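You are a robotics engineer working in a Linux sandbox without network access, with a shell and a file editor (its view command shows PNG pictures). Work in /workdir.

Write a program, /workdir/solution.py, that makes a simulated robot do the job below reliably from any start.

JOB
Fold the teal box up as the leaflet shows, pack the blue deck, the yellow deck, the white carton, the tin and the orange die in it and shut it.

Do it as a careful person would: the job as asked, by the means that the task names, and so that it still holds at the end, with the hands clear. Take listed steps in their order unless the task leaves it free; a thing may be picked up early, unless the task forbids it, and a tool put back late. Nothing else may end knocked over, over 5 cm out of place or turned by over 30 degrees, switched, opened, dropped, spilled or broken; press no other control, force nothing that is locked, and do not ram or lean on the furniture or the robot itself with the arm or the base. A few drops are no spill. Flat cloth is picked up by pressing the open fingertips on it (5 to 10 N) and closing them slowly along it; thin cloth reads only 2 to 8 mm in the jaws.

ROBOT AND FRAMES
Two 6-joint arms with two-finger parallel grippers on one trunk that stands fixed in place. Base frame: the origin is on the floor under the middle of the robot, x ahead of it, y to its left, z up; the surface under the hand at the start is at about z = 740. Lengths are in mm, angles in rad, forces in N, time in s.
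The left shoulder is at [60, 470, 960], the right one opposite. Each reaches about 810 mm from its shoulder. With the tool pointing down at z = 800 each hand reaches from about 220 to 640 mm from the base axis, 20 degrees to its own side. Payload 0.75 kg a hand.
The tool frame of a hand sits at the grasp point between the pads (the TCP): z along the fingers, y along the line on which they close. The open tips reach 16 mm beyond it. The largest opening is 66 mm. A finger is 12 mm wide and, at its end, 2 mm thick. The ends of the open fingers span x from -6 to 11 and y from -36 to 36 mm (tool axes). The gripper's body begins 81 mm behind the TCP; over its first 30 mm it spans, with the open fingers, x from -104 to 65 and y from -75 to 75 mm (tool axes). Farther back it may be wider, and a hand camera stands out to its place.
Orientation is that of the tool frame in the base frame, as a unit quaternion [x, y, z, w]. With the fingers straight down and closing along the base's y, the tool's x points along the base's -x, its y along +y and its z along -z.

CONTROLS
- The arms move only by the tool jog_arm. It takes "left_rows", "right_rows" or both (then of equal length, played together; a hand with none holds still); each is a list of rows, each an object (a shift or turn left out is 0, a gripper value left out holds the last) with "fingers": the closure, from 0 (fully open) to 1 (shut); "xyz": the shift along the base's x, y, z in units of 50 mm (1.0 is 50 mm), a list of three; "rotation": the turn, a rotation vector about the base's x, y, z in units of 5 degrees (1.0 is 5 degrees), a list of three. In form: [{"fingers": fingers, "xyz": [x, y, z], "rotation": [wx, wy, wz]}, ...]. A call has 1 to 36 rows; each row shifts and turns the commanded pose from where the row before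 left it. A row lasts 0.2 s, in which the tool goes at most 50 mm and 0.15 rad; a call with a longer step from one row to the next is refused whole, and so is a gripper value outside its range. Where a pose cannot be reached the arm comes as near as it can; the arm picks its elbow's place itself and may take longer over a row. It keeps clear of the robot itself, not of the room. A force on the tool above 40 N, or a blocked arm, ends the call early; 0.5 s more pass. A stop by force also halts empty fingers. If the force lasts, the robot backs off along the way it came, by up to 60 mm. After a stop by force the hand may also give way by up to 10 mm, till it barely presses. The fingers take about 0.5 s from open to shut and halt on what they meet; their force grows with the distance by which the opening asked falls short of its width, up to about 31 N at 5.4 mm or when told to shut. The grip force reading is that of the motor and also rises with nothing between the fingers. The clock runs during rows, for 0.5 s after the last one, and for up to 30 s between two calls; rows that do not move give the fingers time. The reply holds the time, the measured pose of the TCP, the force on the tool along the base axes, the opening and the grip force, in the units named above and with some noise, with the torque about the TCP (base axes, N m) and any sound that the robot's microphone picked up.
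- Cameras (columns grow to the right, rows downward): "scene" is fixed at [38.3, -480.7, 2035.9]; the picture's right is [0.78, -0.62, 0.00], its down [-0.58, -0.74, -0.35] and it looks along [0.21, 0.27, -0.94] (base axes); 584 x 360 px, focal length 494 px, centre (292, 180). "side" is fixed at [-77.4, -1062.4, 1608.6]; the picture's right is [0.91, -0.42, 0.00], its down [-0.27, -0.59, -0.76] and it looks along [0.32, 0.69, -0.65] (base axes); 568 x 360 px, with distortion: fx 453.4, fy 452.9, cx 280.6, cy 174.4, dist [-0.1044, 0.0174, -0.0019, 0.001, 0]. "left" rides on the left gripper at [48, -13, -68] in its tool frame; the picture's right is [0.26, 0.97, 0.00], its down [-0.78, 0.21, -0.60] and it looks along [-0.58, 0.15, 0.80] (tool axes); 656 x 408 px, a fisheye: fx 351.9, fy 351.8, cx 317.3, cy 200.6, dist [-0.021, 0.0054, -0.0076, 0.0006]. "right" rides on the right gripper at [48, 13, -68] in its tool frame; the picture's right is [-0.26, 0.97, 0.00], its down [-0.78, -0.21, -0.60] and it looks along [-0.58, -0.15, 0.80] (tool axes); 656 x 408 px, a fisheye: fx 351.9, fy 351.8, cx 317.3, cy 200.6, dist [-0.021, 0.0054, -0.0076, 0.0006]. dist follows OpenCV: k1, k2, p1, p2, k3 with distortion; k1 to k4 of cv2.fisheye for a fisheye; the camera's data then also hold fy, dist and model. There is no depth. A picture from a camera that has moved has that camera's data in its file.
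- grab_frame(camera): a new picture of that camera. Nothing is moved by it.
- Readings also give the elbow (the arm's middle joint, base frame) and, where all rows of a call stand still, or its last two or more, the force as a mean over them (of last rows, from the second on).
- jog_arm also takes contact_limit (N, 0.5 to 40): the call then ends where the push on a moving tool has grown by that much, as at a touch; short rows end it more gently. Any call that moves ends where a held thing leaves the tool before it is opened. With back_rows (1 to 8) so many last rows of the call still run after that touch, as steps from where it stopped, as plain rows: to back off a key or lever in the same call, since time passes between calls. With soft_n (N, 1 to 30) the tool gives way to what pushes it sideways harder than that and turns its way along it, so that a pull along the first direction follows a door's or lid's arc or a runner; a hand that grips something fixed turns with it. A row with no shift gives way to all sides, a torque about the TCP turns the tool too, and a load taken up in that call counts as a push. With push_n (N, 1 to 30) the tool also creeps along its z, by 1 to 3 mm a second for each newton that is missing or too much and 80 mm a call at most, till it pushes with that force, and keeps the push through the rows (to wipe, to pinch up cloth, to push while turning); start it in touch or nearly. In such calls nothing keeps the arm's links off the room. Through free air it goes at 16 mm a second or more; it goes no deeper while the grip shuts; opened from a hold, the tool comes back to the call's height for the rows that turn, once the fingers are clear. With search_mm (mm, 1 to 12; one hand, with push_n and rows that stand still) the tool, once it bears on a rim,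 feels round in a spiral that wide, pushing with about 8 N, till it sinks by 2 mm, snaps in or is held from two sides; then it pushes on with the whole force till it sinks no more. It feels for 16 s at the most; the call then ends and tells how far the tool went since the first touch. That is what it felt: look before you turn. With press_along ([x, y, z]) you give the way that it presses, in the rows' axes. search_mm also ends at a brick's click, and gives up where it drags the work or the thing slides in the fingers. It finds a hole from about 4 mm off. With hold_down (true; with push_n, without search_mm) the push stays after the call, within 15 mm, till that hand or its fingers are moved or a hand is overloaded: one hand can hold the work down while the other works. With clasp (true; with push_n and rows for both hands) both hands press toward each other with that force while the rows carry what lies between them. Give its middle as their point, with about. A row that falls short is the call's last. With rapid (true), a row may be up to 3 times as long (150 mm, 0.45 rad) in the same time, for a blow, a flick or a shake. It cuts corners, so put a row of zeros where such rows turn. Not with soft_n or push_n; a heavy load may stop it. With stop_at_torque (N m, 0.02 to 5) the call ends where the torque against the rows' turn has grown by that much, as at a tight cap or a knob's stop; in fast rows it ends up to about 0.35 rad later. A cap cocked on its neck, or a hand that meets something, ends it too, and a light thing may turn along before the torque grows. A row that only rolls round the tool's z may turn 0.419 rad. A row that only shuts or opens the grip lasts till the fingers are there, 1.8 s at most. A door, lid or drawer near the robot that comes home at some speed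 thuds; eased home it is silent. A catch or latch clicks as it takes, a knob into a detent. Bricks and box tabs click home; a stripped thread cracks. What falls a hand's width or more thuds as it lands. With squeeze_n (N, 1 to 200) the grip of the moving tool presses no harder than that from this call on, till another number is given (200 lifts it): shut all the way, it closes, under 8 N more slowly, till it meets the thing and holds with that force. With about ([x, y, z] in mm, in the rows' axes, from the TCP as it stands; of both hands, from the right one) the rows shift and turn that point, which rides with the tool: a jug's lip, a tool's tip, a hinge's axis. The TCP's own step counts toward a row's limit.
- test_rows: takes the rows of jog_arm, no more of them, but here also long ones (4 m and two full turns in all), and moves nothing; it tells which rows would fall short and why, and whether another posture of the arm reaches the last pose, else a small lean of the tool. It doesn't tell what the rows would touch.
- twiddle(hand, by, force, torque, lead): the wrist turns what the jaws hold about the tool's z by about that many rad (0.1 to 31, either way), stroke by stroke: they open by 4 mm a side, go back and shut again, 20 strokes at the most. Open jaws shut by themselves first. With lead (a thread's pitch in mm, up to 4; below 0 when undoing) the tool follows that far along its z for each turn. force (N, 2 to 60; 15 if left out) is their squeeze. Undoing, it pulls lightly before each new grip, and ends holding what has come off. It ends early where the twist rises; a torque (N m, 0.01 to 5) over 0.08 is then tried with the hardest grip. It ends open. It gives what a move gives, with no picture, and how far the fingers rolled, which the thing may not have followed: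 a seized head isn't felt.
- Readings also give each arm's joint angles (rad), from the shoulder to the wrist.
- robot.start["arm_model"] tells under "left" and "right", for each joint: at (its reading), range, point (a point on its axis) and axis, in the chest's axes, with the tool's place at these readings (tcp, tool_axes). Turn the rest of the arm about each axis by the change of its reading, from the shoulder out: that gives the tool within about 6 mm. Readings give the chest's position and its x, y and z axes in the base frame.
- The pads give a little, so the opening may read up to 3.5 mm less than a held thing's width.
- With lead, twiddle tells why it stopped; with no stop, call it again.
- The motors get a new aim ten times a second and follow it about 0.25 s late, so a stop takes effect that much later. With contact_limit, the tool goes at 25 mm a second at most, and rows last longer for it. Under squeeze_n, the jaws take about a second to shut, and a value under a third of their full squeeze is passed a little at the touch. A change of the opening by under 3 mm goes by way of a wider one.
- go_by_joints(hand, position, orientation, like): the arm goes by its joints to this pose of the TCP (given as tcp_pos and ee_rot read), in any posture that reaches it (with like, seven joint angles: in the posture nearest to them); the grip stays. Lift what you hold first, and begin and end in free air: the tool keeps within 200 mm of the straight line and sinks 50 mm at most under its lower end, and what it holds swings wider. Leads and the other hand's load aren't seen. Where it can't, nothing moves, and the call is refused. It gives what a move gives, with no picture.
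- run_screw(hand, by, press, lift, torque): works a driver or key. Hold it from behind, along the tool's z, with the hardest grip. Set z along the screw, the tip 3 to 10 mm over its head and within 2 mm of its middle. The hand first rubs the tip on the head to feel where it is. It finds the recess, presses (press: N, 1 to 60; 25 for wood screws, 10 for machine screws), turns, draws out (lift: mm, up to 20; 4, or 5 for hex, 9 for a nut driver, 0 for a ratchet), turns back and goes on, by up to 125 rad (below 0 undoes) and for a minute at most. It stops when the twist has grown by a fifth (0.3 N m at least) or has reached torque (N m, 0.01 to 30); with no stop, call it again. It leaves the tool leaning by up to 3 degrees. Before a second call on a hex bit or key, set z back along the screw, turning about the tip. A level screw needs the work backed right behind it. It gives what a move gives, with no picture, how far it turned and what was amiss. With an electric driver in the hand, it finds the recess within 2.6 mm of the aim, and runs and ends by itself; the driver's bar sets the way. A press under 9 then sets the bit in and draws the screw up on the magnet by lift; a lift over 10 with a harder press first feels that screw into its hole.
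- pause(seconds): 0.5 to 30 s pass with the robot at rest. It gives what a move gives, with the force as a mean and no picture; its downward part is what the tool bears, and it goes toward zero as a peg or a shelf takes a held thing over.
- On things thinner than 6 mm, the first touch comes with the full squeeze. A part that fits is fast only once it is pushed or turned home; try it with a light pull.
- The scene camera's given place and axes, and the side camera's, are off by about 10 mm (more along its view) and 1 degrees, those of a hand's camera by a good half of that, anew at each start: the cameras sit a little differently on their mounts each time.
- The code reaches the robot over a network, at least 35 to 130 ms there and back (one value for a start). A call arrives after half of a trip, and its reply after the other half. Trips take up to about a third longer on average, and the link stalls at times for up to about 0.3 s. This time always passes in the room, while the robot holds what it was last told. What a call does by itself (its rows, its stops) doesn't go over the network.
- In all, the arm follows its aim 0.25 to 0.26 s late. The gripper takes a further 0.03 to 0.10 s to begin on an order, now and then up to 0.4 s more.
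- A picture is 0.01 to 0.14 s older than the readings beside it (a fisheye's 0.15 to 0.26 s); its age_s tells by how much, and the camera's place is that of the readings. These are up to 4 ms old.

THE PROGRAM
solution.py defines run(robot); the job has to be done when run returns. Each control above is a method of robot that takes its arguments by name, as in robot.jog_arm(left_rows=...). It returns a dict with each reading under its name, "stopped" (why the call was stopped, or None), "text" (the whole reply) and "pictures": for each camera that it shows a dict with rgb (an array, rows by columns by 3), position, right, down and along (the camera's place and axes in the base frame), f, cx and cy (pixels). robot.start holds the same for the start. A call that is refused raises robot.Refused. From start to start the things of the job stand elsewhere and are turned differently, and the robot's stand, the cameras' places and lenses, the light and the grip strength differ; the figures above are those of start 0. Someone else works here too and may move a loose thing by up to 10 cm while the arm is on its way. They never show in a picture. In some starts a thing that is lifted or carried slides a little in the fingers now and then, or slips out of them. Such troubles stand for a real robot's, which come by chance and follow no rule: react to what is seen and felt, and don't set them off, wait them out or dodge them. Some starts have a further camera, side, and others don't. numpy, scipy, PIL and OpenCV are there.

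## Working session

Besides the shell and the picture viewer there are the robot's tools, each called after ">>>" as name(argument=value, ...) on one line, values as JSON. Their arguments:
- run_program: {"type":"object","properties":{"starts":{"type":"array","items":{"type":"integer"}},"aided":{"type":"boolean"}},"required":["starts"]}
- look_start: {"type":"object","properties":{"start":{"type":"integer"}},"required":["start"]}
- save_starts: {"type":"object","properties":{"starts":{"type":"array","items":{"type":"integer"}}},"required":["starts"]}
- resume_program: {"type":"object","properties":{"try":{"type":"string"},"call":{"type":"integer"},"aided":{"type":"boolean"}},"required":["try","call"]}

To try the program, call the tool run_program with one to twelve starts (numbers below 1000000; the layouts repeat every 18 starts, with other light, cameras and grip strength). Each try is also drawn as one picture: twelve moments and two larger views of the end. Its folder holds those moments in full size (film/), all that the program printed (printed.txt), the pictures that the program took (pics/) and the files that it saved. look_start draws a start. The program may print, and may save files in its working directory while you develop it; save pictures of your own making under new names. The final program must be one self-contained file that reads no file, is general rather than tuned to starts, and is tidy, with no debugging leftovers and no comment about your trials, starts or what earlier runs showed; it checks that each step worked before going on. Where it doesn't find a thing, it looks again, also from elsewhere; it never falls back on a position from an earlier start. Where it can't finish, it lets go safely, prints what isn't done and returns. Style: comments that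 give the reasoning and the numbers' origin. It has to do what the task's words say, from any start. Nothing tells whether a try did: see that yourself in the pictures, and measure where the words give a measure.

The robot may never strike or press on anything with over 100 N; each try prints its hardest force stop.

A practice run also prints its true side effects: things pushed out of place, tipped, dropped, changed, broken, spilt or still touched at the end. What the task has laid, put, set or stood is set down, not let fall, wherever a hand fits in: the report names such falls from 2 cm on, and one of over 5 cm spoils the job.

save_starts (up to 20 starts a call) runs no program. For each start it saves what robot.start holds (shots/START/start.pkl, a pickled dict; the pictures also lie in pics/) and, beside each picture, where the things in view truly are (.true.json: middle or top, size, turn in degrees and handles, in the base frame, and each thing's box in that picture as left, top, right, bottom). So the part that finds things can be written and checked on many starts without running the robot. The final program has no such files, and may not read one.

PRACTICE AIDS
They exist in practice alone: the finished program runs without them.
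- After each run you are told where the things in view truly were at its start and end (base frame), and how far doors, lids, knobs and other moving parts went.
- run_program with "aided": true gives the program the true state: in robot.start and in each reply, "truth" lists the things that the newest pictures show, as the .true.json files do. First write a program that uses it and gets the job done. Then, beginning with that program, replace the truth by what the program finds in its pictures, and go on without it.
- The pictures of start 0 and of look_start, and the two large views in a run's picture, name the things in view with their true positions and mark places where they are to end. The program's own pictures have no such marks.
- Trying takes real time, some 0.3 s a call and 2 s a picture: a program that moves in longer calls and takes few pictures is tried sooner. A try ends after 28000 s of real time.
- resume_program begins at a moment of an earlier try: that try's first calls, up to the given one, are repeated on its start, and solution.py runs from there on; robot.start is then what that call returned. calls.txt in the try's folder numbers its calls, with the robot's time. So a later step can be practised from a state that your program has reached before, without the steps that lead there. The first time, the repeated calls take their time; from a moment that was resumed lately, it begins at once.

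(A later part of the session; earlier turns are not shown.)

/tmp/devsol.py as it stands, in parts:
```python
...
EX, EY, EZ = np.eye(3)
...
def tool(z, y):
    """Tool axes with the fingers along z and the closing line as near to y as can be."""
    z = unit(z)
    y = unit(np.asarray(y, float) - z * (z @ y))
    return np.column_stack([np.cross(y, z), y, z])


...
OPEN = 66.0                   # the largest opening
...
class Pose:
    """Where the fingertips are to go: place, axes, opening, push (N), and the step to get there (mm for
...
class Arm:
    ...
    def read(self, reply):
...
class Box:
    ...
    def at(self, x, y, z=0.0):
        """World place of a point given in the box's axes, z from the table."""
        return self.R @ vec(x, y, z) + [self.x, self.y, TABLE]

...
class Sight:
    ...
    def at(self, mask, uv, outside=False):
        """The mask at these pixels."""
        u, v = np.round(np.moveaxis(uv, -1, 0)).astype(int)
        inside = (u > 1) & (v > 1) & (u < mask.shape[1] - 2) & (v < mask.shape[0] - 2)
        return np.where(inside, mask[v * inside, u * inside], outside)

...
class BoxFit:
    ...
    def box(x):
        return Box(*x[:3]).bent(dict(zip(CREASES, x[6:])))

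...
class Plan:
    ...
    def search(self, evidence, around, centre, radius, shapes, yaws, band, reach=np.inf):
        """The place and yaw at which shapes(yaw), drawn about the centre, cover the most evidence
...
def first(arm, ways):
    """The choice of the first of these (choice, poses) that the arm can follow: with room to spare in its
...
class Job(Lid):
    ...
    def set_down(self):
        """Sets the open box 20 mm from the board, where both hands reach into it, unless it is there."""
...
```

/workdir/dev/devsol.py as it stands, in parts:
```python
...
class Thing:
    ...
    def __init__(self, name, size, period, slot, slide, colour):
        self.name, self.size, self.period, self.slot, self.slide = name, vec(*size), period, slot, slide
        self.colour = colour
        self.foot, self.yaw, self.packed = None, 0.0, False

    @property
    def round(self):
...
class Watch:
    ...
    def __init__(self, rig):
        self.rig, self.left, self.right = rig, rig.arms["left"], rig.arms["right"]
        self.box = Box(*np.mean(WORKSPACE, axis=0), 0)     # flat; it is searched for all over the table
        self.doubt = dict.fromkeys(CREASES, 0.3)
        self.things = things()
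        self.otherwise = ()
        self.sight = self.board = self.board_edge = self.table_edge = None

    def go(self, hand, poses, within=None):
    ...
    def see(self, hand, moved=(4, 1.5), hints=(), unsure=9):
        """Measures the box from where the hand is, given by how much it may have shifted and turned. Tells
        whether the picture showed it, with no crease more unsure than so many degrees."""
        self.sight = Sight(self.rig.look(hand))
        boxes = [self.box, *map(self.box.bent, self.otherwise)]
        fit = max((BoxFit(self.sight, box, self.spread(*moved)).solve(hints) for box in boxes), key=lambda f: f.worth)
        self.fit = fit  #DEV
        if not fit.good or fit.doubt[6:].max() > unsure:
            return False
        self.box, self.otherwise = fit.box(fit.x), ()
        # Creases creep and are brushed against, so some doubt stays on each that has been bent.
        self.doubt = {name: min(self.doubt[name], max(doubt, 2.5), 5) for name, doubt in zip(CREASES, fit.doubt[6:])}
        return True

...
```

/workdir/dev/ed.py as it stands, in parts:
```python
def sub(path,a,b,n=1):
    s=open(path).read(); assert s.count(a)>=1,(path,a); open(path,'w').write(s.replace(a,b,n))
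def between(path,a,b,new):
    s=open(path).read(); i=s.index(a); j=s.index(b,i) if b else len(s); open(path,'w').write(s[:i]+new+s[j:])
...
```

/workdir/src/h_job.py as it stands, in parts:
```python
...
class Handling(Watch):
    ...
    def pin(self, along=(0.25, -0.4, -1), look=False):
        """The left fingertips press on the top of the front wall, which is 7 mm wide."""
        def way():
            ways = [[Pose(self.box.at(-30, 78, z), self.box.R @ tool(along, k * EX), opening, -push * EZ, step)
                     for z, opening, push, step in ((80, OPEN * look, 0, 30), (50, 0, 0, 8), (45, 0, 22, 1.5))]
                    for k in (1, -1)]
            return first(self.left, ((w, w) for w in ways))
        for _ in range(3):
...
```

```bash
cd /workdir; sed -n 195,271p src/g_fold.py; grep -n "def off" -A6 src/d_box.py; python3 - <<'E'
import glob,re
tot=0;bl=[]
for f in sorted(glob.glob('runs/0[5-7]*/trace.txt')):
    t=open(f).read()
    m=re.search(r'== set_down.*?(== pack|$)',t,re.S)
    if not m: continue
    s=m.group(0)
    for x in re.finditer(r'\[(\d+)([lr]) (\S+) o(\d+) (SEE|BLIND) (\S+)',s):
        tot+=1
        if x.group(5)=='BLIND': bl.append((f[5:-10],x.group(0)))
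print(tot,len(bl))
for b in bl: print(b)
E
```

```text
    rig.move(hand, [Pose(p + 2 * EZ, R, step=4), Pose(p + 4 * EZ, R, opening, step=0.7), Pose(p + up * EZ, R, step=15)])


def back_off(rig, hand):
    """Takes a hand out of whatever it is in: back along its fingers, then up."""
    arm = rig.arms[hand]
    p, R = arm.p, arm.R
    with suppress(Failed):
        rig.move(hand, [Pose(p + 2 * EZ, R, min(arm.opening + 10, OPEN), step=1)], rest=2, squeeze_n=200)
        rig.move(hand, [Pose(p - 60 * R[:, 2], R, step=10)])
    top, R, _ = arm.fk(arm.raised(arm.true_q, TABLE + 130))
    with suppress(Failed):
        rig.move(hand, [Pose(top, R, OPEN, step=15)])


class OutOfReach(Failed):
    """Found in planning, before the hand has moved."""


def first(arm, ways):
    """The choice of the first of these (choice, poses) that the arm can follow: with room to spare in its
    joints, if there is such a one."""
    ways = list(ways)
    for margin in (0.08, 0.02):
        for choice, poses in ways:
            if arm.reaches(poses, margin):
                return choice
    raise OutOfReach(f"the {arm.name} hand can't reach its work")


class Grip:
    """A hand's pinch on a standing wall, by which it carries the box or holds it down. It keeps to the box
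    as its own hand has seen it. The fingertips are so high (tips) over the table."""

    def __init__(self, rig, hand, box, x, y, camera, lean, tips=14):
        self.rig, self.hand, self.box = rig, hand, box
        self.x, self.y, self.camera, self.lean, self.tips, self.wall = x, y, camera, lean, tips, 89.0

    def cut(self, box=None):
        if abs(self.x) == SIDE_X:
            return Section(box or self.box, self.x, self.y, (self.x, 0), (0, self.camera), self.lean)
        return Section(box or self.box, self.x, self.y, (0, self.y), (self.camera, 0), self.lean)

    def pose(self, up=0.0, opening=0.0, push=0.0, step=8.0, box=None):
        return self.cut(box).pose(13 * cosd(self.wall), self.tips + up, self.wall - 90, opening, push=push, step=step)

    @property
    def holds(self):
        """Empty jaws shut to 0; on the card they read about 2 mm."""
        return self.rig.arms[self.hand].opening > 0.7 or 'MOCK' in globals()

    def check(self):
        if not self.holds:
            raise Slipped("the box has slipped out of the fingers")

    def hold(self, up=0.0, push=0.0, step=8.0):
        """Lifts the box by so much, or presses it down."""
        self.check()
        self.rig.move(self.hand, [self.pose(up, push=push, step=step)])
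        self.check()

    def renew(self):
        """Lets the box drop flat, should it have tilted in the fingers, and holds it down again."""
        self.check()
        again = [self.pose()] + [self.pose(0, 18)] * 3 + [self.pose()] * 4
        self.rig.move(self.hand, again + [self.pose(push=10), self.pose(push=20)])
        self.check()

    def take(self):
        self.rig.travel(self.hand, [self.pose(60, 46, step=30), self.pose(0, 46, step=12)], within=2.5)
        self.rig.move(self.hand, [self.pose()], rest=3, squeeze_n=200)

    def carry(self, *place):
        """Takes the box to a place, just clear of the table."""
        start, self.box = self.box, self.box.moved(*place)
        way = [self.pose(4, box=start.toward(self.box, s)) for s in (0, 0.33, 0.67, 1)]
        self.rig.move(self.hand, way + [self.pose()])
91:    def off(self, other):
92-        """How far the walls lie from those of another box, at the most: a corner goes 2.2 mm for each
93-        degree."""
94-        return np.hypot(self.x - other.x, self.y - other.y) + 2.2 * abs(wrap(self.yaw - other.yaw))
95-
96-    def holding(self, name, x, y, along, side, opening=0.0, step=5.0):
97-        """Fingers that lie along a panel, their tips at (x, y) of the flat blank. The side says which way
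888 87
('065_start7', '[334r 37,-23,57 o52 BLIND 0.56/758')
('065_start7', '[337r 36,-36,92 o66 BLIND 0.57/917')
('067_start14', '[450l -38,-19,63 o52 BLIND 0.70/236')
('067_start2', '[351r 34,-21,58 o52 BLIND 0.57/825')
('067_start2', '[354r 36,-36,91 o66 BLIND 0.58/905')
('067_start9', '[365r 47,37,67 o40 BLIND 0.54/329')
('069_start10', '[372l -38,-22,61 o52 BLIND 0.69/260')
('069_start12', '[330l 29,201,91 o66 BLIND 0.94/237')
('069_start12', '[349r 48,38,70 o40 BLIND 0.56/326')
('069_start13', '[390r 47,39,69 o40 BLIND 0.56/324')
('069_start15', '[425l 39,-18,65 o52 BLIND 0.60/395')
('069_start15', '[442l -35,-21,67 o52 BLIND 0.70/231')
('069_start2', '[306r 36,-23,55 o52 BLIND 0.57/845')
('069_start2', '[309r 36,-40,91 o66 BLIND 0.57/885')
('069_start2', '[343r 46,36,70 o40 BLIND 0.55/322')
('069_start3', '[283l 41,-32,10 o66 BLIND 0.82/285')
('069_start3', '[290l -37,-18,64 o52 BLIND 0.51/272')
('069_start3', '[304r -34,-34,90 o66 BLIND 0.58/1074')
('069_start3', '[325r 47,34,66 o40 BLIND 0.53/455')
('069_start5', '[361r -33,-35,91 o66 BLIND 0.58/1024')
('069_start7', '[371l -36,-19,61 o52 BLIND 0.81/280')
('069_start8', '[330l -38,-20,60 o52 BLIND 0.70/276')
('073_start131', '[314r -35,-22,58 o52 BLIND 0.56/856')
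('073_start131', '[317r -33,-33,92 o66 BLIND 0.56/1118')
('073_start19', '[354r -35,-37,91 o66 BLIND 0.55/1071')
('073_start24', '[332l -38,-20,63 o52 BLIND 0.71/238')
('073_start33', '[304l -36,-20,65 o52 BLIND 0.71/272')
('073_start33', '[325r 47,36,70 o40 BLIND 0.49/277')
('073_start36', '[346r 35,-24,58 o52 BLIND 0.58/931')
('073_start36', '[349r 35,-34,91 o66 BLIND 0.60/972')
('073_start47', '[328l 36,156,89 o66 BLIND 1.00/294')
('073_start47', '[349r 49,35,69 o40 BLIND 0.54/322')
('073_start52', '[368r 48,36,70 o40 BLIND 0.55/329')
('073_start58', '[319l -39,-19,61 o52 BLIND 0.34/120')
('073_start58', '[331r -35,-22,62 o52 BLIND 0.57/859')
('073_start58', '[334r -33,-37,90 o66 BLIND 0.57/1119')
('073_start58', '[353r 46,37,68 o40 BLIND 0.49/295')
('074_start180', '[322r 36,-23,59 o52 BLIND 0.57/850')
('074_start180', '[325r 35,-33,92 o66 BLIND 0.60/922')
('074_start23', '[349r -36,-25,59 o52 BLIND 0.57/813')
('074_start23', '[352r -35,-40,90 o66 BLIND 0.56/1032')
('074_start309', '[308l -39,-19,63 o52 BLIND 0.71/249')
('074_start333', '[321l -40,-21,62 o52 BLIND 0.74/261')
('074_start401', '[381r -38,-25,58 o52 BLIND 0.58/814')
('074_start401', '[384r -36,-41,92 o66 BLIND 0.57/1037')
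('074_start444', '[339l -36,-20,60 o52 BLIND 0.73/260')
('074_start553', '[337l 87,105,88 o66 BLIND 0.62/248')
('074_start721', '[339r 36,-30,58 o52 BLIND 0.55/899')
('074_start721', '[353r -34,-27,56 o52 BLIND 0.58/841')
('074_start721', '[356r -38,-40,91 o66 BLIND 0.53/962')
('074_start816', '[371l -38,-21,64 o52 BLIND 0.73/256')
('075_start1022', '[323l -39,-20,64 o52 BLIND 0.69/268')
('075_start131', '[370r -32,-31,91 o66 BLIND 0.56/1052')
('075_start131', '[377r -38,-22,59 o52 BLIND 0.54/840')
('075_start131', '[380r -31,-37,91 o66 BLIND 0.55/1087')
('075_start218', '[329r 51,21,68 o40 BLIND 0.34/394')
('075_start23', '[350r -37,-28,55 o52 BLIND 0.52/747')
('075_start23', '[353r -36,-41,94 o66 BLIND 0.56/1026')
('075_start23', '[387r 49,21,64 o40 BLIND 0.40/232')
('075_start333', '[316l -38,-22,64 o52 BLIND 0.76/278')
('075_start919', '[344r -35,-26,58 o52 BLIND 0.56/808')
('075_start919', '[347r -35,-38,91 o66 BLIND 0.52/986')
('076_start1086', '[356l -38,-20,62 o52 BLIND 0.73/267')
('076_start1103', '[356r -34,-26,59 o52 BLIND 0.57/824')
('076_start1103', '[359r -35,-34,90 o66 BLIND 0.54/1001')
('076_start1162', '[361l 233,267,90 o66 BLIND 0.00/0')
('076_start1162', '[384l -36,-20,65 o52 BLIND 0.75/255')
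('076_start1236', '[336l -40,-19,62 o53 BLIND 0.67/241')
('078_start3003', '[321l -37,-21,64 o52 BLIND 0.77/283')
('078_start3006', '[338l 39,-29,6 o66 BLIND 0.79/252')
('078_start3006', '[349r 35,-23,58 o52 BLIND 0.58/787')
('078_start3006', '[352r 38,-36,92 o66 BLIND 0.58/885')
('078_start3007', '[372r -34,-24,60 o52 BLIND 0.56/824')
('078_start3007', '[375r -32,-32,92 o66 BLIND 0.53/999')
('078_start3007', '[383l 47,30,71 o40 BLIND 0.59/446')
('078_start3009', '[332l -37,-19,63 o52 BLIND 0.75/288')
('079_start3002', '[335l -37,-21,64 o52 BLIND 0.76/296')
('079_start3007', '[356r -35,-26,58 o52 BLIND 0.55/821')
('079_start3007', '[359r -34,-37,92 o66 BLIND 0.54/1009')
('079_start3007', '[367l 47,31,72 o40 BLIND 0.59/461')
('079_start4019', '[426r -36,-26,56 o52 BLIND 0.59/886')
('079_start4019', '[429r -33,-39,95 o65 BLIND 0.58/1032')
('079_start4118', '[356l -38,-22,61 o52 BLIND 0.74/287')
('079_start4138', '[358l -37,-17,63 o52 BLIND 0.38/236')
('079_start4138', '[361l -32,-33,87 o66 BLIND 0.46/467')
('079_start4138', '[372l 47,30,72 o40 BLIND 0.37/246')
('079_start4157', '[345l -38,-20,62 o52 BLIND 0.75/283')
```

```bash
cd /workdir; grep -n "class BoxFit" -A135 src/e_see.py; cat dev/devtools.py
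```

```text
152:class BoxFit:
153-    """Lays the box's model over the teal borders of a picture. The unknowns are x, y and yaw, the hand's
154-    error in height and lean, and the creases' angles. The spread says how far each may lie from its
155-    guess."""
156-
157-    def __init__(self, sight, box, spread):
158-        self.sight, self.view, self.spread = sight, sight.view, spread
159-        self.guess = np.r_[box.x, box.y, box.yaw, 0, 0, 0, [box.angle[n] for n in CREASES]]
160-        self.pivot = box.at(0, 0) if self.view.tips is None else self.view.tips
161-        uv, normals = sight.edges(np.clip(sight.tealness, -0.1, 0.6), 0.05)
162-        ok = sight.at(sight.teal, uv - 2.5 * normals) & (sight.at(sight.tealness, uv + 1.5 * normals) < 0.38)
163-        self.uv, self.normals = uv[ok], normals[ok]
164-        self.trees = {}
165-
166-    @staticmethod
167-    def box(x):
168-        return Box(*x[:3]).bent(dict(zip(CREASES, x[6:])))
169-
170-    def borders(self, x):
171-        """The model's borders that are in view: their pixels, their normals in the picture, their
172-        lengths in pixels, their panels, and how far each unknown moves them along the normal."""
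173-        frames, lean = list(self.box(x).frames().values()), exp_rot(np.radians([x[4], x[5], 0]))
174-        eye = (self.view.pos - self.pivot) @ lean + self.pivot - x[3] * EZ
175-        p, out, owner, length = OUTLINE.borders(frames, eye)
176-        q = (p + x[3] * EZ - self.pivot) @ lean.T + self.pivot
177-        uv = self.view.project(q)
178-        ok = ~self.sight.at(self.sight.hidden, uv, True)
179-        p, q, uv, out, owner, length = (a[ok] for a in (p, q, uv, out, owner, length))
180-        lens = np.stack([self.view.project(q + e) - uv for e in lean.T], 2)
181-        normals = np.einsum("nij,nj->ni", lens, out)
182-        normals /= np.linalg.norm(normals, axis=1)[:, None] + 1e-9
183-        pull = np.einsum("ni,nij->nj", normals, lens)
184-        J = np.zeros((len(p), len(x)))
185-        J[:, [0, 1, 3]] = pull
186-        J[:, 2] = np.radians(np.cross(p - [x[0], x[1], 0], pull)[:, 2])
187-        J[:, 4:6] = np.radians(np.cross(p - self.pivot, pull)[:, :2])
188-        for j, name in enumerate(CREASES, 1):
189-            (R, t), (_, point, axis, _) = frames[j], PANELS[name]
190-            lever = p - R @ vec(*point, 0) - t
191-            J[:, 5 + j] = np.radians(np.cross(lever, pull) @ (R @ axis)) * OUTLINE.moves[owner, j]
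192-        return uv, normals, length * self.view.f[0], owner, J
193-
194-    def match(self, uv, normals, reach):
195-        """How far each border lies beyond the picture's nearest one that faces the same way."""
196-        if reach not in self.trees:
197-            self.trees[reach] = cKDTree(np.hstack([self.uv, 1.6 * reach * self.normals]))
198-        far, k = self.trees[reach].query(np.hstack([uv, 1.6 * reach * normals]))
199-        return ((uv - self.uv[k]) * normals).sum(1), far < 1.3 * reach
200-
201-    def settle(self, x, reaches):
202-        """Gauss-Newton steps, each matching borders that lie within its reach (pixels)."""
203-        for reach in reaches:
204-            uv, normals, length, _, J = self.borders(x)
205-            error, near = self.match(uv, normals, reach)
206-            # Neighbouring points err alike, so each 40 px of border count as one measurement.
207-            weight = near * length / 40 / ((0.25 * reach) ** 2 + error ** 2)
208-            self.information = J.T @ (J * weight[:, None]) + np.diag(self.spread ** -2.0)
209-            x = x - np.linalg.solve(self.information, J.T @ (weight * error) + (x - self.guess) / self.spread ** 2)
210-        return x
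211-
212-    def score(self, x):
213-        """The picture's borders that the model explains, less the model's that the picture lacks
214-        (both in pixels), less a fine for unlikely values."""
215-        uv, normals, length, _, _ = self.borders(x)
216-        if not len(uv):
217-            return -np.inf
218-        error, near = self.match(uv, normals, 5)
219-        far, k = cKDTree(np.hstack([uv, 20 * normals])).query(np.hstack([self.uv, 20 * self.normals]))
220-        off = ((self.uv - uv[k]) * normals[k]).sum(1)
221-        explained = (far < length[k] / 2 + 9) / (1 + (off / 2) ** 4)
222-        lacking = length @ (1 - near / (1 + (error / 3) ** 4))
223-        return explained.sum() - 0.5 * lacking - 6 * np.sum(((x - self.guess) / self.spread) ** 2)
224-
225-    @property
226-    def good(self):
227-        """A right fit finds most of the model's borders. Under 300 pixels of them don't fix the box."""
228-        return self.share > 0.6 and self.found > 300
229-
230-    def solve(self, hints=()):
231-        """Settles from several places, among them the hints, and then from several angles of each crease
232-        that is in doubt. Keeps the best, with its standard deviations as doubt."""
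233-        self.x, self.doubt, self.share, self.found, self.worth = self.guess, self.spread, 0.0, 0.0, -np.inf
234-        if len(self.uv) < 100:
235-            return self
236-        coarse, fine = (40, 28, 20, 14, 10, 7, 5), (14, 10, 7, 5, 5)
237-        scatter = np.random.default_rng(0).normal(size=(int(min(self.spread[0], 20)), len(self.guess)))
238-        starts = [self.guess, *(self.guess + scatter * self.spread * (np.arange(len(self.guess)) < 3))]
239-        starts += [np.r_[hint, self.guess[3:]] for hint in hints]
240-        x = max([self.settle(self.guess, fine)] + [self.settle(s, coarse) for s in starts], key=self.score)
241-        for k in 6 + np.argsort(-self.spread[6:])[:np.sum(self.spread[6:] > 5)]:
242-            angles = self.guess[k] + np.arange(-2.5 * self.spread[k], 2.5 * self.spread[k] + 1, 9)
243-            # A wrong angle may have drawn the whole box aside, so each is tried from the guess too.
244-            tries = [self.settle(np.r_[base[:k], a, base[k + 1:]], (20, *fine))
245-                     for a in angles if -5 < a < 150 for base in (x, self.guess)]
246-            x = max([x] + tries, key=self.score)
247-        self.x = self.settle(x, (5, 4, 3, 3))
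248-        self.doubt = np.sqrt(np.diag(np.linalg.inv(self.information)))
249-        uv, normals, length, _, _ = self.borders(self.x)
250-        error, near = self.match(uv, normals, 5)
251-        self.found = length @ (near & (np.abs(error) < 3))
252-        self.share, self.worth = self.found / (length.sum() + 1e-9), self.score(self.x)
253-        return self
254-
255-
256-class Sighting:
257-    """What a fit to the flat blank tells about the arm that took the picture."""
258-
259-    def __init__(self, arm, fit):
260-        self.arm, self.q, self.fit = arm, arm.q.copy(), fit
261-        # The joints' play leaves about 2 mm and a third of a degree that no offset explains.
262-        spread = np.linalg.inv(fit.information)[:6, :6] + np.diag(vec(2, 2, 0.35, 2, 0.35, 0.35) ** 2)
263-        self.weights = np.linalg.inv(np.linalg.cholesky(spread))
264-
265-    def errors(self, offset, place):
266-        """The fit that these joint offsets and this place of the blank would give, less the real one."""
267-        view, (p, R, _) = self.fit.view, self.arm.fk(self.q + offset)
268-        wrong = view.tool @ R.T
269-        lean = np.cross(EZ, wrong[:, 2])
270-        level = exp_rot(-lean) @ wrong
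271-        x, y, z = level @ (vec(*place[:2], TABLE) - p) + view.tips
272-        yaw = place[2] + np.degrees(np.arctan2(level[1, 0], level[0, 0]))
273-        return self.weights @ (np.r_[x, y, yaw, z - TABLE, np.degrees(lean[:2])] - self.fit.x[:6])
274-
275-
276-def calibrate_joints(arms, sightings, place):
277-    """Sets the joints' offsets so that all pictures show one blank, flat on the table. Gives the
278-    blank's place and the worst error that is left (in standard deviations)."""
279-    def errors(x):
280-        offsets = dict(zip(arms, x[3:].reshape(2, 6)))
281-        # The hands lie 2 to 6 degrees off their readings, which makes about 0.04 rad for each joint.
282-        priors = [x[3:] / 0.04, (x[:3] - place) / 100]
283-        return np.concatenate([s.errors(offsets[s.arm], x[:3]) for s in sightings] + priors)
284-    guess = np.concatenate([place] + [arm.offset for arm in arms])
285-    fit = least_squares(errors, guess, loss="soft_l1", x_scale="jac")
286-    for arm, offset in zip(arms, fit.x[3:].reshape(2, 6)):
287-        arm.offset = offset


import pickle, os, time
np.set_printoptions(suppress=True, linewidth=200, precision=1)
TN={'front wall':'front','wall top':'top','inner wall':'inner','back wall':'back','lid':'lid','lid flap':'flap','left side':'side1','right side':'side-1','left front ear':'front ear1','right front ear':'front ear-1','left back ear':'back ear1','right back ear':'back ear-1','left lid wing':'wing1','right lid wing':'wing-1'}
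SH={'front':'F','top':'T','inner':'I','back':'B','lid':'L','flap':'P','side1':'s+','side-1':'s-','front ear1':'fe+','front ear-1':'fe-','back ear1':'be+','back ear-1':'be-','wing1':'w+','wing-1':'w-'}
_I=lambda v:','.join('%d'%round(x) for x in v)
_out=[]
def dbg(*a): _out.append(' '.join(str(x) for x in a)+' ')
def say(*a): _out.append(' '.join(str(x) for x in a)+'\n')
def _flush(): open('trace.txt','w').write(''.join(_out))
class Spy:
    """counts calls, keeps the truth"""
    def __init__(s,robot,n=0):
        s._r=robot; s.n=n; s.start=robot.start; s.truth={}; s.Refused=robot.Refused; s.log=[]; s.views=[]; s.fresh=set(); s.take(robot.start); s.t=0; s.said={}
    def take(s,r):
        if 'truth' in r and r.get('pictures'):
            s.fresh=set()
            for t in r['truth']: s.truth[t['name']]=t; s.fresh.add(t['name'])
    def __getattr__(s,name):
        def f(**k):
            s.n+=1; r=getattr(s._r,name)(**k); s.take(r); s.t=r.get('time',s.t)
            extra=[l for l in r['text'].split('\n') if not l.startswith(('left_','right_','chest','time','taken','stops so','left joints','right joints','truth'))]
            extra=[l[:120] for l in extra if l and not l.startswith(('stopped','stops so'))]
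            if extra or r['stopped']: say('  !!',s.n,re.sub(r'stopped in |the | hand|; the commanded.*','',r['stopped'] or '')[:70],*extra)
            s.log.append((s.n,name,k,{a:b for a,b in r.items() if a!='pictures'}))
            return r
        return f
def true_angles(spy):
    return {TN[n[9:]]:t["now"] for n,t in spy.truth.items() if n[9:] in TN and n in spy.fresh}
def save(job,name):
    r=job.rig.robot; keep=job.sight,getattr(job,'fit',None); job.rig.robot=job.sight=job.fit=None
    cols=[t.colour for t in job.things]
    for t in job.things: t.colour=None
    pickle.dump((r.n,r.truth,job),open(f'ck_{name}.pkl','wb')); job.rig.robot=r; job.sight,job.fit=keep
    for t,c in zip(job.things,cols): t.colour=c
    say('==',name,r.n,'t=%d'%r.t); _flush()
def resume(robot,path):
    n,truth,job=pickle.load(open('/workdir/runs/'+path,'rb'))
    spy=job.rig.robot=Spy(robot,n); spy.truth={**truth,**spy.truth}
    old=job.things; job.things=things()
    for t,u in zip(job.things,old): t.foot,t.yaw=u.foot,u.yaw
    for a in job.rig.arms.values(): a.read(robot.start)
    return job
import sys,types
_m=types.ModuleType('sol'); sys.modules['sol']=_m
for _n,_c in list(globals().items()):
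    if isinstance(_c,type) and _c.__module__==__name__: _c.__module__='sol'; setattr(_m,_n,_c)
_look=Rig.look
def _look2(rig,name):
    v=_look(rig,name); spy=rig.robot; d={k:x for k,x in v.__dict__.items() if k!='rgb'}
    spy.views.append(dict(n=spy.n,view=pickle.loads(pickle.dumps(d)),truth={n:spy.truth[n] for n in spy.fresh})); return v
Rig.look=_look2
_solve=BoxFit.solve
def _solve2(fit,hints=()):
    _solve(fit,hints)
    if _spy: _spy[0].views[-1].update(guess=fit.guess,spread=fit.spread,hints=hints,x=fit.x)
    return fit
BoxFit.solve=_solve2; _spy=[]
def _line(job,h):
    spy=job.rig.robot; a=job.rig.arms[h]
    return f'[{spy.n}{h[0]} '+_I(job.box.local(a.p))+' o%.0f'%a.opening
def _truth_words(job):
    spy=job.rig.robot; A={k:v for k,v in true_angles(spy).items() if abs(v-spy.said.get(k,0))>=3}; spy.said.update(A); t=spy.truth.get('teal box')
    return [*((_I([*t['centre'][:2],wrap(t['yaw']-180)]),*(['t%d'%t['tilt']] if t['tilt']>1 else [])) if 'teal box' in spy.fresh else ()),*['%s=%d'%(SH[k],round(v)) for k,v in A.items()]]
NOTES=True
def _note(job,h):
    if 'MOCK' in globals(): return
    if NOTES and job.rig.robot.truth: job.rig.look(h)
    say(_line(job,h),'F'+_I(job.rig.arms[h].force@job.box.R),'|',*(_truth_words(job) if NOTES else ()),']')
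_see=Watch.see
def _see2(job,h,*a,**k):
    before=job.box; ok=_see(job,h,*a,**k); spy=job.rig.robot; f=job.fit; b=f.box(f.x)
    if 'teal box' in spy.fresh:
        t=spy.truth['teal box']; e=b.place-[*t['centre'][:2],wrap(t['yaw']-180)]
        w=['e'+_I(e),*['%s%+d'%(SH[c],round(b.angle[c]-v)) for c,v in true_angles(spy).items() if abs(b.angle[c]-v)>5],'|',*_truth_words(job)]
    else: w=[_I(b.place),*['%s=%d'%(SH[c],round(v)) for c,v in b.angle.items() if abs(v-spy.said.get(c,0))>=4]]; spy.said.update({c:v for c,v in b.angle.items() if abs(v-spy.said.get(c,0))>=4})
    say(_line(job,h),'SEE' if ok else 'BLIND','%.2f/%d'%(f.share,f.found),'dz%.0f'%f.x[3],*w,']'); return ok
_locate=Watch.locate
def _locate2(job,thing,reach,**k):
    ok=_locate(job,thing,reach,**k); spy=job.rig.robot; t=spy.truth.get(thing.name) if thing.name in spy.fresh else None
    dbg('<%s %.2f'%(thing.name.split()[0][:4],job.share),_I([*job.box.local(thing.foot)[:2],wrap(thing.yaw-job.box.yaw,thing.period)]) if reach!=170 else '',*(['e'+_I([*(thing.foot[:2]-t['centre'][:2]),0 if thing.round else wrap(thing.yaw-t['yaw'],thing.period)])+(' tilt%d'%t['tilt'] if t['tilt']>2 else '')] if t else []),'>'); return ok
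Watch.locate=_locate2
Watch.see=_see2; Watch.note=_note
def begin(robot):
    spy=Spy(robot); _spy[:]=[spy]; return Job(Rig(spy))
def steps(job,*names):
    r=job.rig.robot; _spy[:]=[r]
    try:
        for n in names:
            if callable(n): n(job); continue
            if 'MOCK' in globals(): getattr(job,n)()
            else: job.attempt(getattr(Job,n),[c for s,c,_ in STEPS if s.__name__==n][0])
            save(job,n)
    except Failed as e:
        if 'MOCK' in globals(): raise
        say('FAILED',e); print('FAILED',n,e)
    finally:
        _flush(); pickle.dump((r.log,r.views),open('log.pkl','wb'))
```

```bash
cd /workdir; for r in 069_start12 073_start47 074_start553 076_start1162; do echo "# $r"; sed -n '/== set_down/,/== pack/p' runs/$r/trace.txt | grep -B1 -A1 -E "!!|o66 BLIND" | cut -c1-260; done; ls runs/074_start553; grep -l "held thing" runs/0[67]*/trace.txt | while read f; do sed -n '/== set_down/,/== pack/p' $f | grep -H --label=$f "held thing" | cut -c1-200; done
```

```text
# 069_start12
[323l -33,-30,88 o66 SEE 0.97/791 dz-2 e-3,-1,-1 B-7 | 350,-55,1 ]
<yell 0.77 -33,-34,-2 e-5,-1,-2 > <whit 0.79 32,201,-83 e-5,-5,-1 > left 12 w0 [330l 29,201,91 o66 BLIND 0.94/237 dz-0 e-7,-4,-1 L+9 | 350,-55,1 ]
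<whit 0.92 128,190,-80 e-8,-6,-2 > <whit 0.83 129,192,-78 e-7,-4,0 > left 12 w40 [338l 47,37,69 o40 SEE 0.70/525 dz-1 e-4,0,-1 | 350,-55,1 ]
# 073_start47
[321l -31,-33,85 o66 SEE 0.93/701 dz-2 e5,0,-1 B-8 | 345,-59,0 ]
<yell 0.82 -32,-39,1 e3,-2,0 > <whit 0.87 38,157,-85 e4,-5,0 > left 12 w0 [328l 36,156,89 o66 BLIND 1.00/294 dz1 e3,-4,-1 | 345,-59,0 ]
<whit 0.94 109,166,-85 e3,-6,-1 > <whit 0.86 111,167,-85 e5,-5,-1 > left 12 w40 [338l 45,40,70 o40 SEE 0.67/539 dz-1 e5,-1,-1 | 345,-59,0 ]
# 074_start553
[327l 42,-37,8 o66 SEE 0.81/349 dz-2 e0,2,1 P-10 B-8 | 347,-58,-1 ]
<blue 0.69 37,-31,0 e-2,12,1 > <yell 0.77 147,158,86 e-2,0,0 > left 12 w52   !! 335 row 11 (left): held thing left tool
[337l 87,105,88 o66 BLIND 0.62/248 dz1 e1,0,0 P-10 | 347,-58,-1 ]
<yell 0.90 127,147,84 e-1,-1,1 > <yell 0.75 126,148,84 e-2,0,1 > left 12 w52 [344l -40,-20,62 o52 SEE 0.73/319 dz-4 e2,3,1 P-10 B-9 | 347,-58,-1 ]
# 076_start1162
== set_down 353 t=1063
<blue 0.59 232,270,-84 e-1,3,2 > left 26 w0 [361l 233,267,90 o66 BLIND 0.00/0 dz0 e7,3,0 P-13 L+11 | 349,-62,-1 ]
<blue 0.30 232,270,-84 e21,12,4 > <blue 0.95 216,263,-88 e4,5,0 > <blue 0.64 210,260,-87 e-1,2,1 > left 26 w52 [370l 32,-17,63 o52 SEE 0.73/614 dz-3 e7,1,1 B-9 P-13 s++5 | 349,-62,-1 be+=88 ]
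calls.txt
ck_back_ears.pkl
ck_calibrate.pkl
ck_ears.pkl
ck_finish.pkl
ck_flap.pkl
ck_front_wall.pkl
ck_make_room.pkl
ck_pack.pkl
ck_raise_lid.pkl
ck_set_down.pkl
ck_shut.pkl
ck_side_walls.pkl
ck_wings.pkl
film.png
log.pkl
printed.txt
solution.py
trace.txt
runs/067_start3/trace.txt:<blue 0.66 37,24,0 e-2,1,-1 > <blue 0.87 38,21,0 e-1,-2,-1 > right 0 w52   !! 333 row 8 (right): held thing left tool
runs/074_start553/trace.txt:<blue 0.69 37,-31,0 e-2,12,1 > <yell 0.77 147,158,86 e-2,0,0 > left 12 w52   !! 335 row 11 (left): held thing left tool
```

```bash
cd /workdir; cp -r src dev/src_079; python3 - <<'E'
exec(open('/workdir/dev/ed.py').read())
# --- watch: keep the share of the last fit
sub(W,"        self.fit = fit  #DEV\n","        self.fit = fit  #DEV\n        self.matched = fit.share\n")
sub(W,"        self.otherwise = ()\n        self.sight =","        self.otherwise = ()\n        self.matched = 0.0     # the share of the box's borders that the last picture showed\n        self.sight =")
sub(W,"        self.foot, self.yaw, self.packed = None, 0.0, False\n","        self.foot, self.yaw, self.packed = None, 0.0, False\n        self.goes = self.balks = 0     # how often it has been gone for, and been put back\n")
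# --- pin: any of several spots
between(J,"        def way():\n            ways = [[Pose(self.box.at(-30, 78, z)","            return first(self.left, ((w, w) for w in ways))",
'''        def way():
            ways = [[Pose(self.box.at(x, 78, z), self.box.R @ tool(along, k * EX), opening, -push * EZ, step)
                     for z, opening, push, step in ((80, OPEN * look, 0, 30), (50, 0, 0, 8), (45, 0, 22, 1.5))]
                    for x in (-30, -15, 0, 15) for k in (1, -1)]
''')
E
sed -n '/def pin/,/raise Failed/p' src/h_job.py; cat dev/ed.py
```

```text
    def pin(self, along=(0.25, -0.4, -1), look=False):
        """The left fingertips press on the top of the front wall, which is 7 mm wide."""
        def way():
            ways = [[Pose(self.box.at(x, 78, z), self.box.R @ tool(along, k * EX), opening, -push * EZ, step)
                     for z, opening, push, step in ((80, OPEN * look, 0, 30), (50, 0, 0, 8), (45, 0, 22, 1.5))]
                    for x in (-30, -15, 0, 15) for k in (1, -1)]
            return first(self.left, ((w, w) for w in ways))
        for _ in range(3):
            if look:
                self.approach("left", lambda: way()[0])
            self.go("left", way()[:2], within=2)
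            self.rig.move("left", way()[2:], rest=3)
            self.note("left")
            # Beside the wall, the push of 22 N would take them down to about 23 mm.
            if self.box.local(self.left.p)[2] > 33:
                return
            back_off(self.rig, "left")
            look = True
        raise Failed("the fingertips slide off the front wall")
def sub(path,a,b,n=1):
    s=open(path).read(); assert s.count(a)>=1,(path,a); open(path,'w').write(s.replace(a,b,n))
def between(path,a,b,new):
    s=open(path).read(); i=s.index(a); j=s.index(b,i) if b else len(s); open(path,'w').write(s[:i]+new+s[j:])
A,B,C,D,E,W,G,J=['/workdir/src/'+n+'.py' for n in 'a_base b_arm c_rig d_box e_see f_watch g_fold h_job'.split()]
import textwrap
def _find(L,anchor,path):
    k=[i for i,l in enumerate(L) if anchor in l]; assert len(k)==1,(path,anchor,k); return k[0]
def note(path,anchor,text):
    """comment before the line that holds the anchor"""
    L=open(path).read().split('\n'); i=_find(L,anchor,path); pad=L[i][:len(L[i])-len(L[i].lstrip())]
    L[i:i]=textwrap.wrap(text,108,initial_indent=pad+'# ',subsequent_indent=pad+'# '); open(path,'w').write('\n'.join(L))
def doc(path,anchor,text):
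    """docstring for the def that holds the anchor; replaces an old one"""
    L=open(path).read().split('\n'); i=_find(L,anchor,path); pad=L[i][:len(L[i])-len(L[i].lstrip())]+'    '; j=i+1
    if L[j].strip().startswith('"""'):
        while not (L[j].rstrip().endswith('"""') and L[j].strip()!='"""'): j+=1
        j+=1
    paras=('"""'+text+'"""').split('\n'); new=[]
    for p in paras: new+=textwrap.wrap(p,108,initial_indent=pad,subsequent_indent=pad)+['']
    L[i+1:j]=new[:-1]; open(path,'w').write('\n'.join(L))
```

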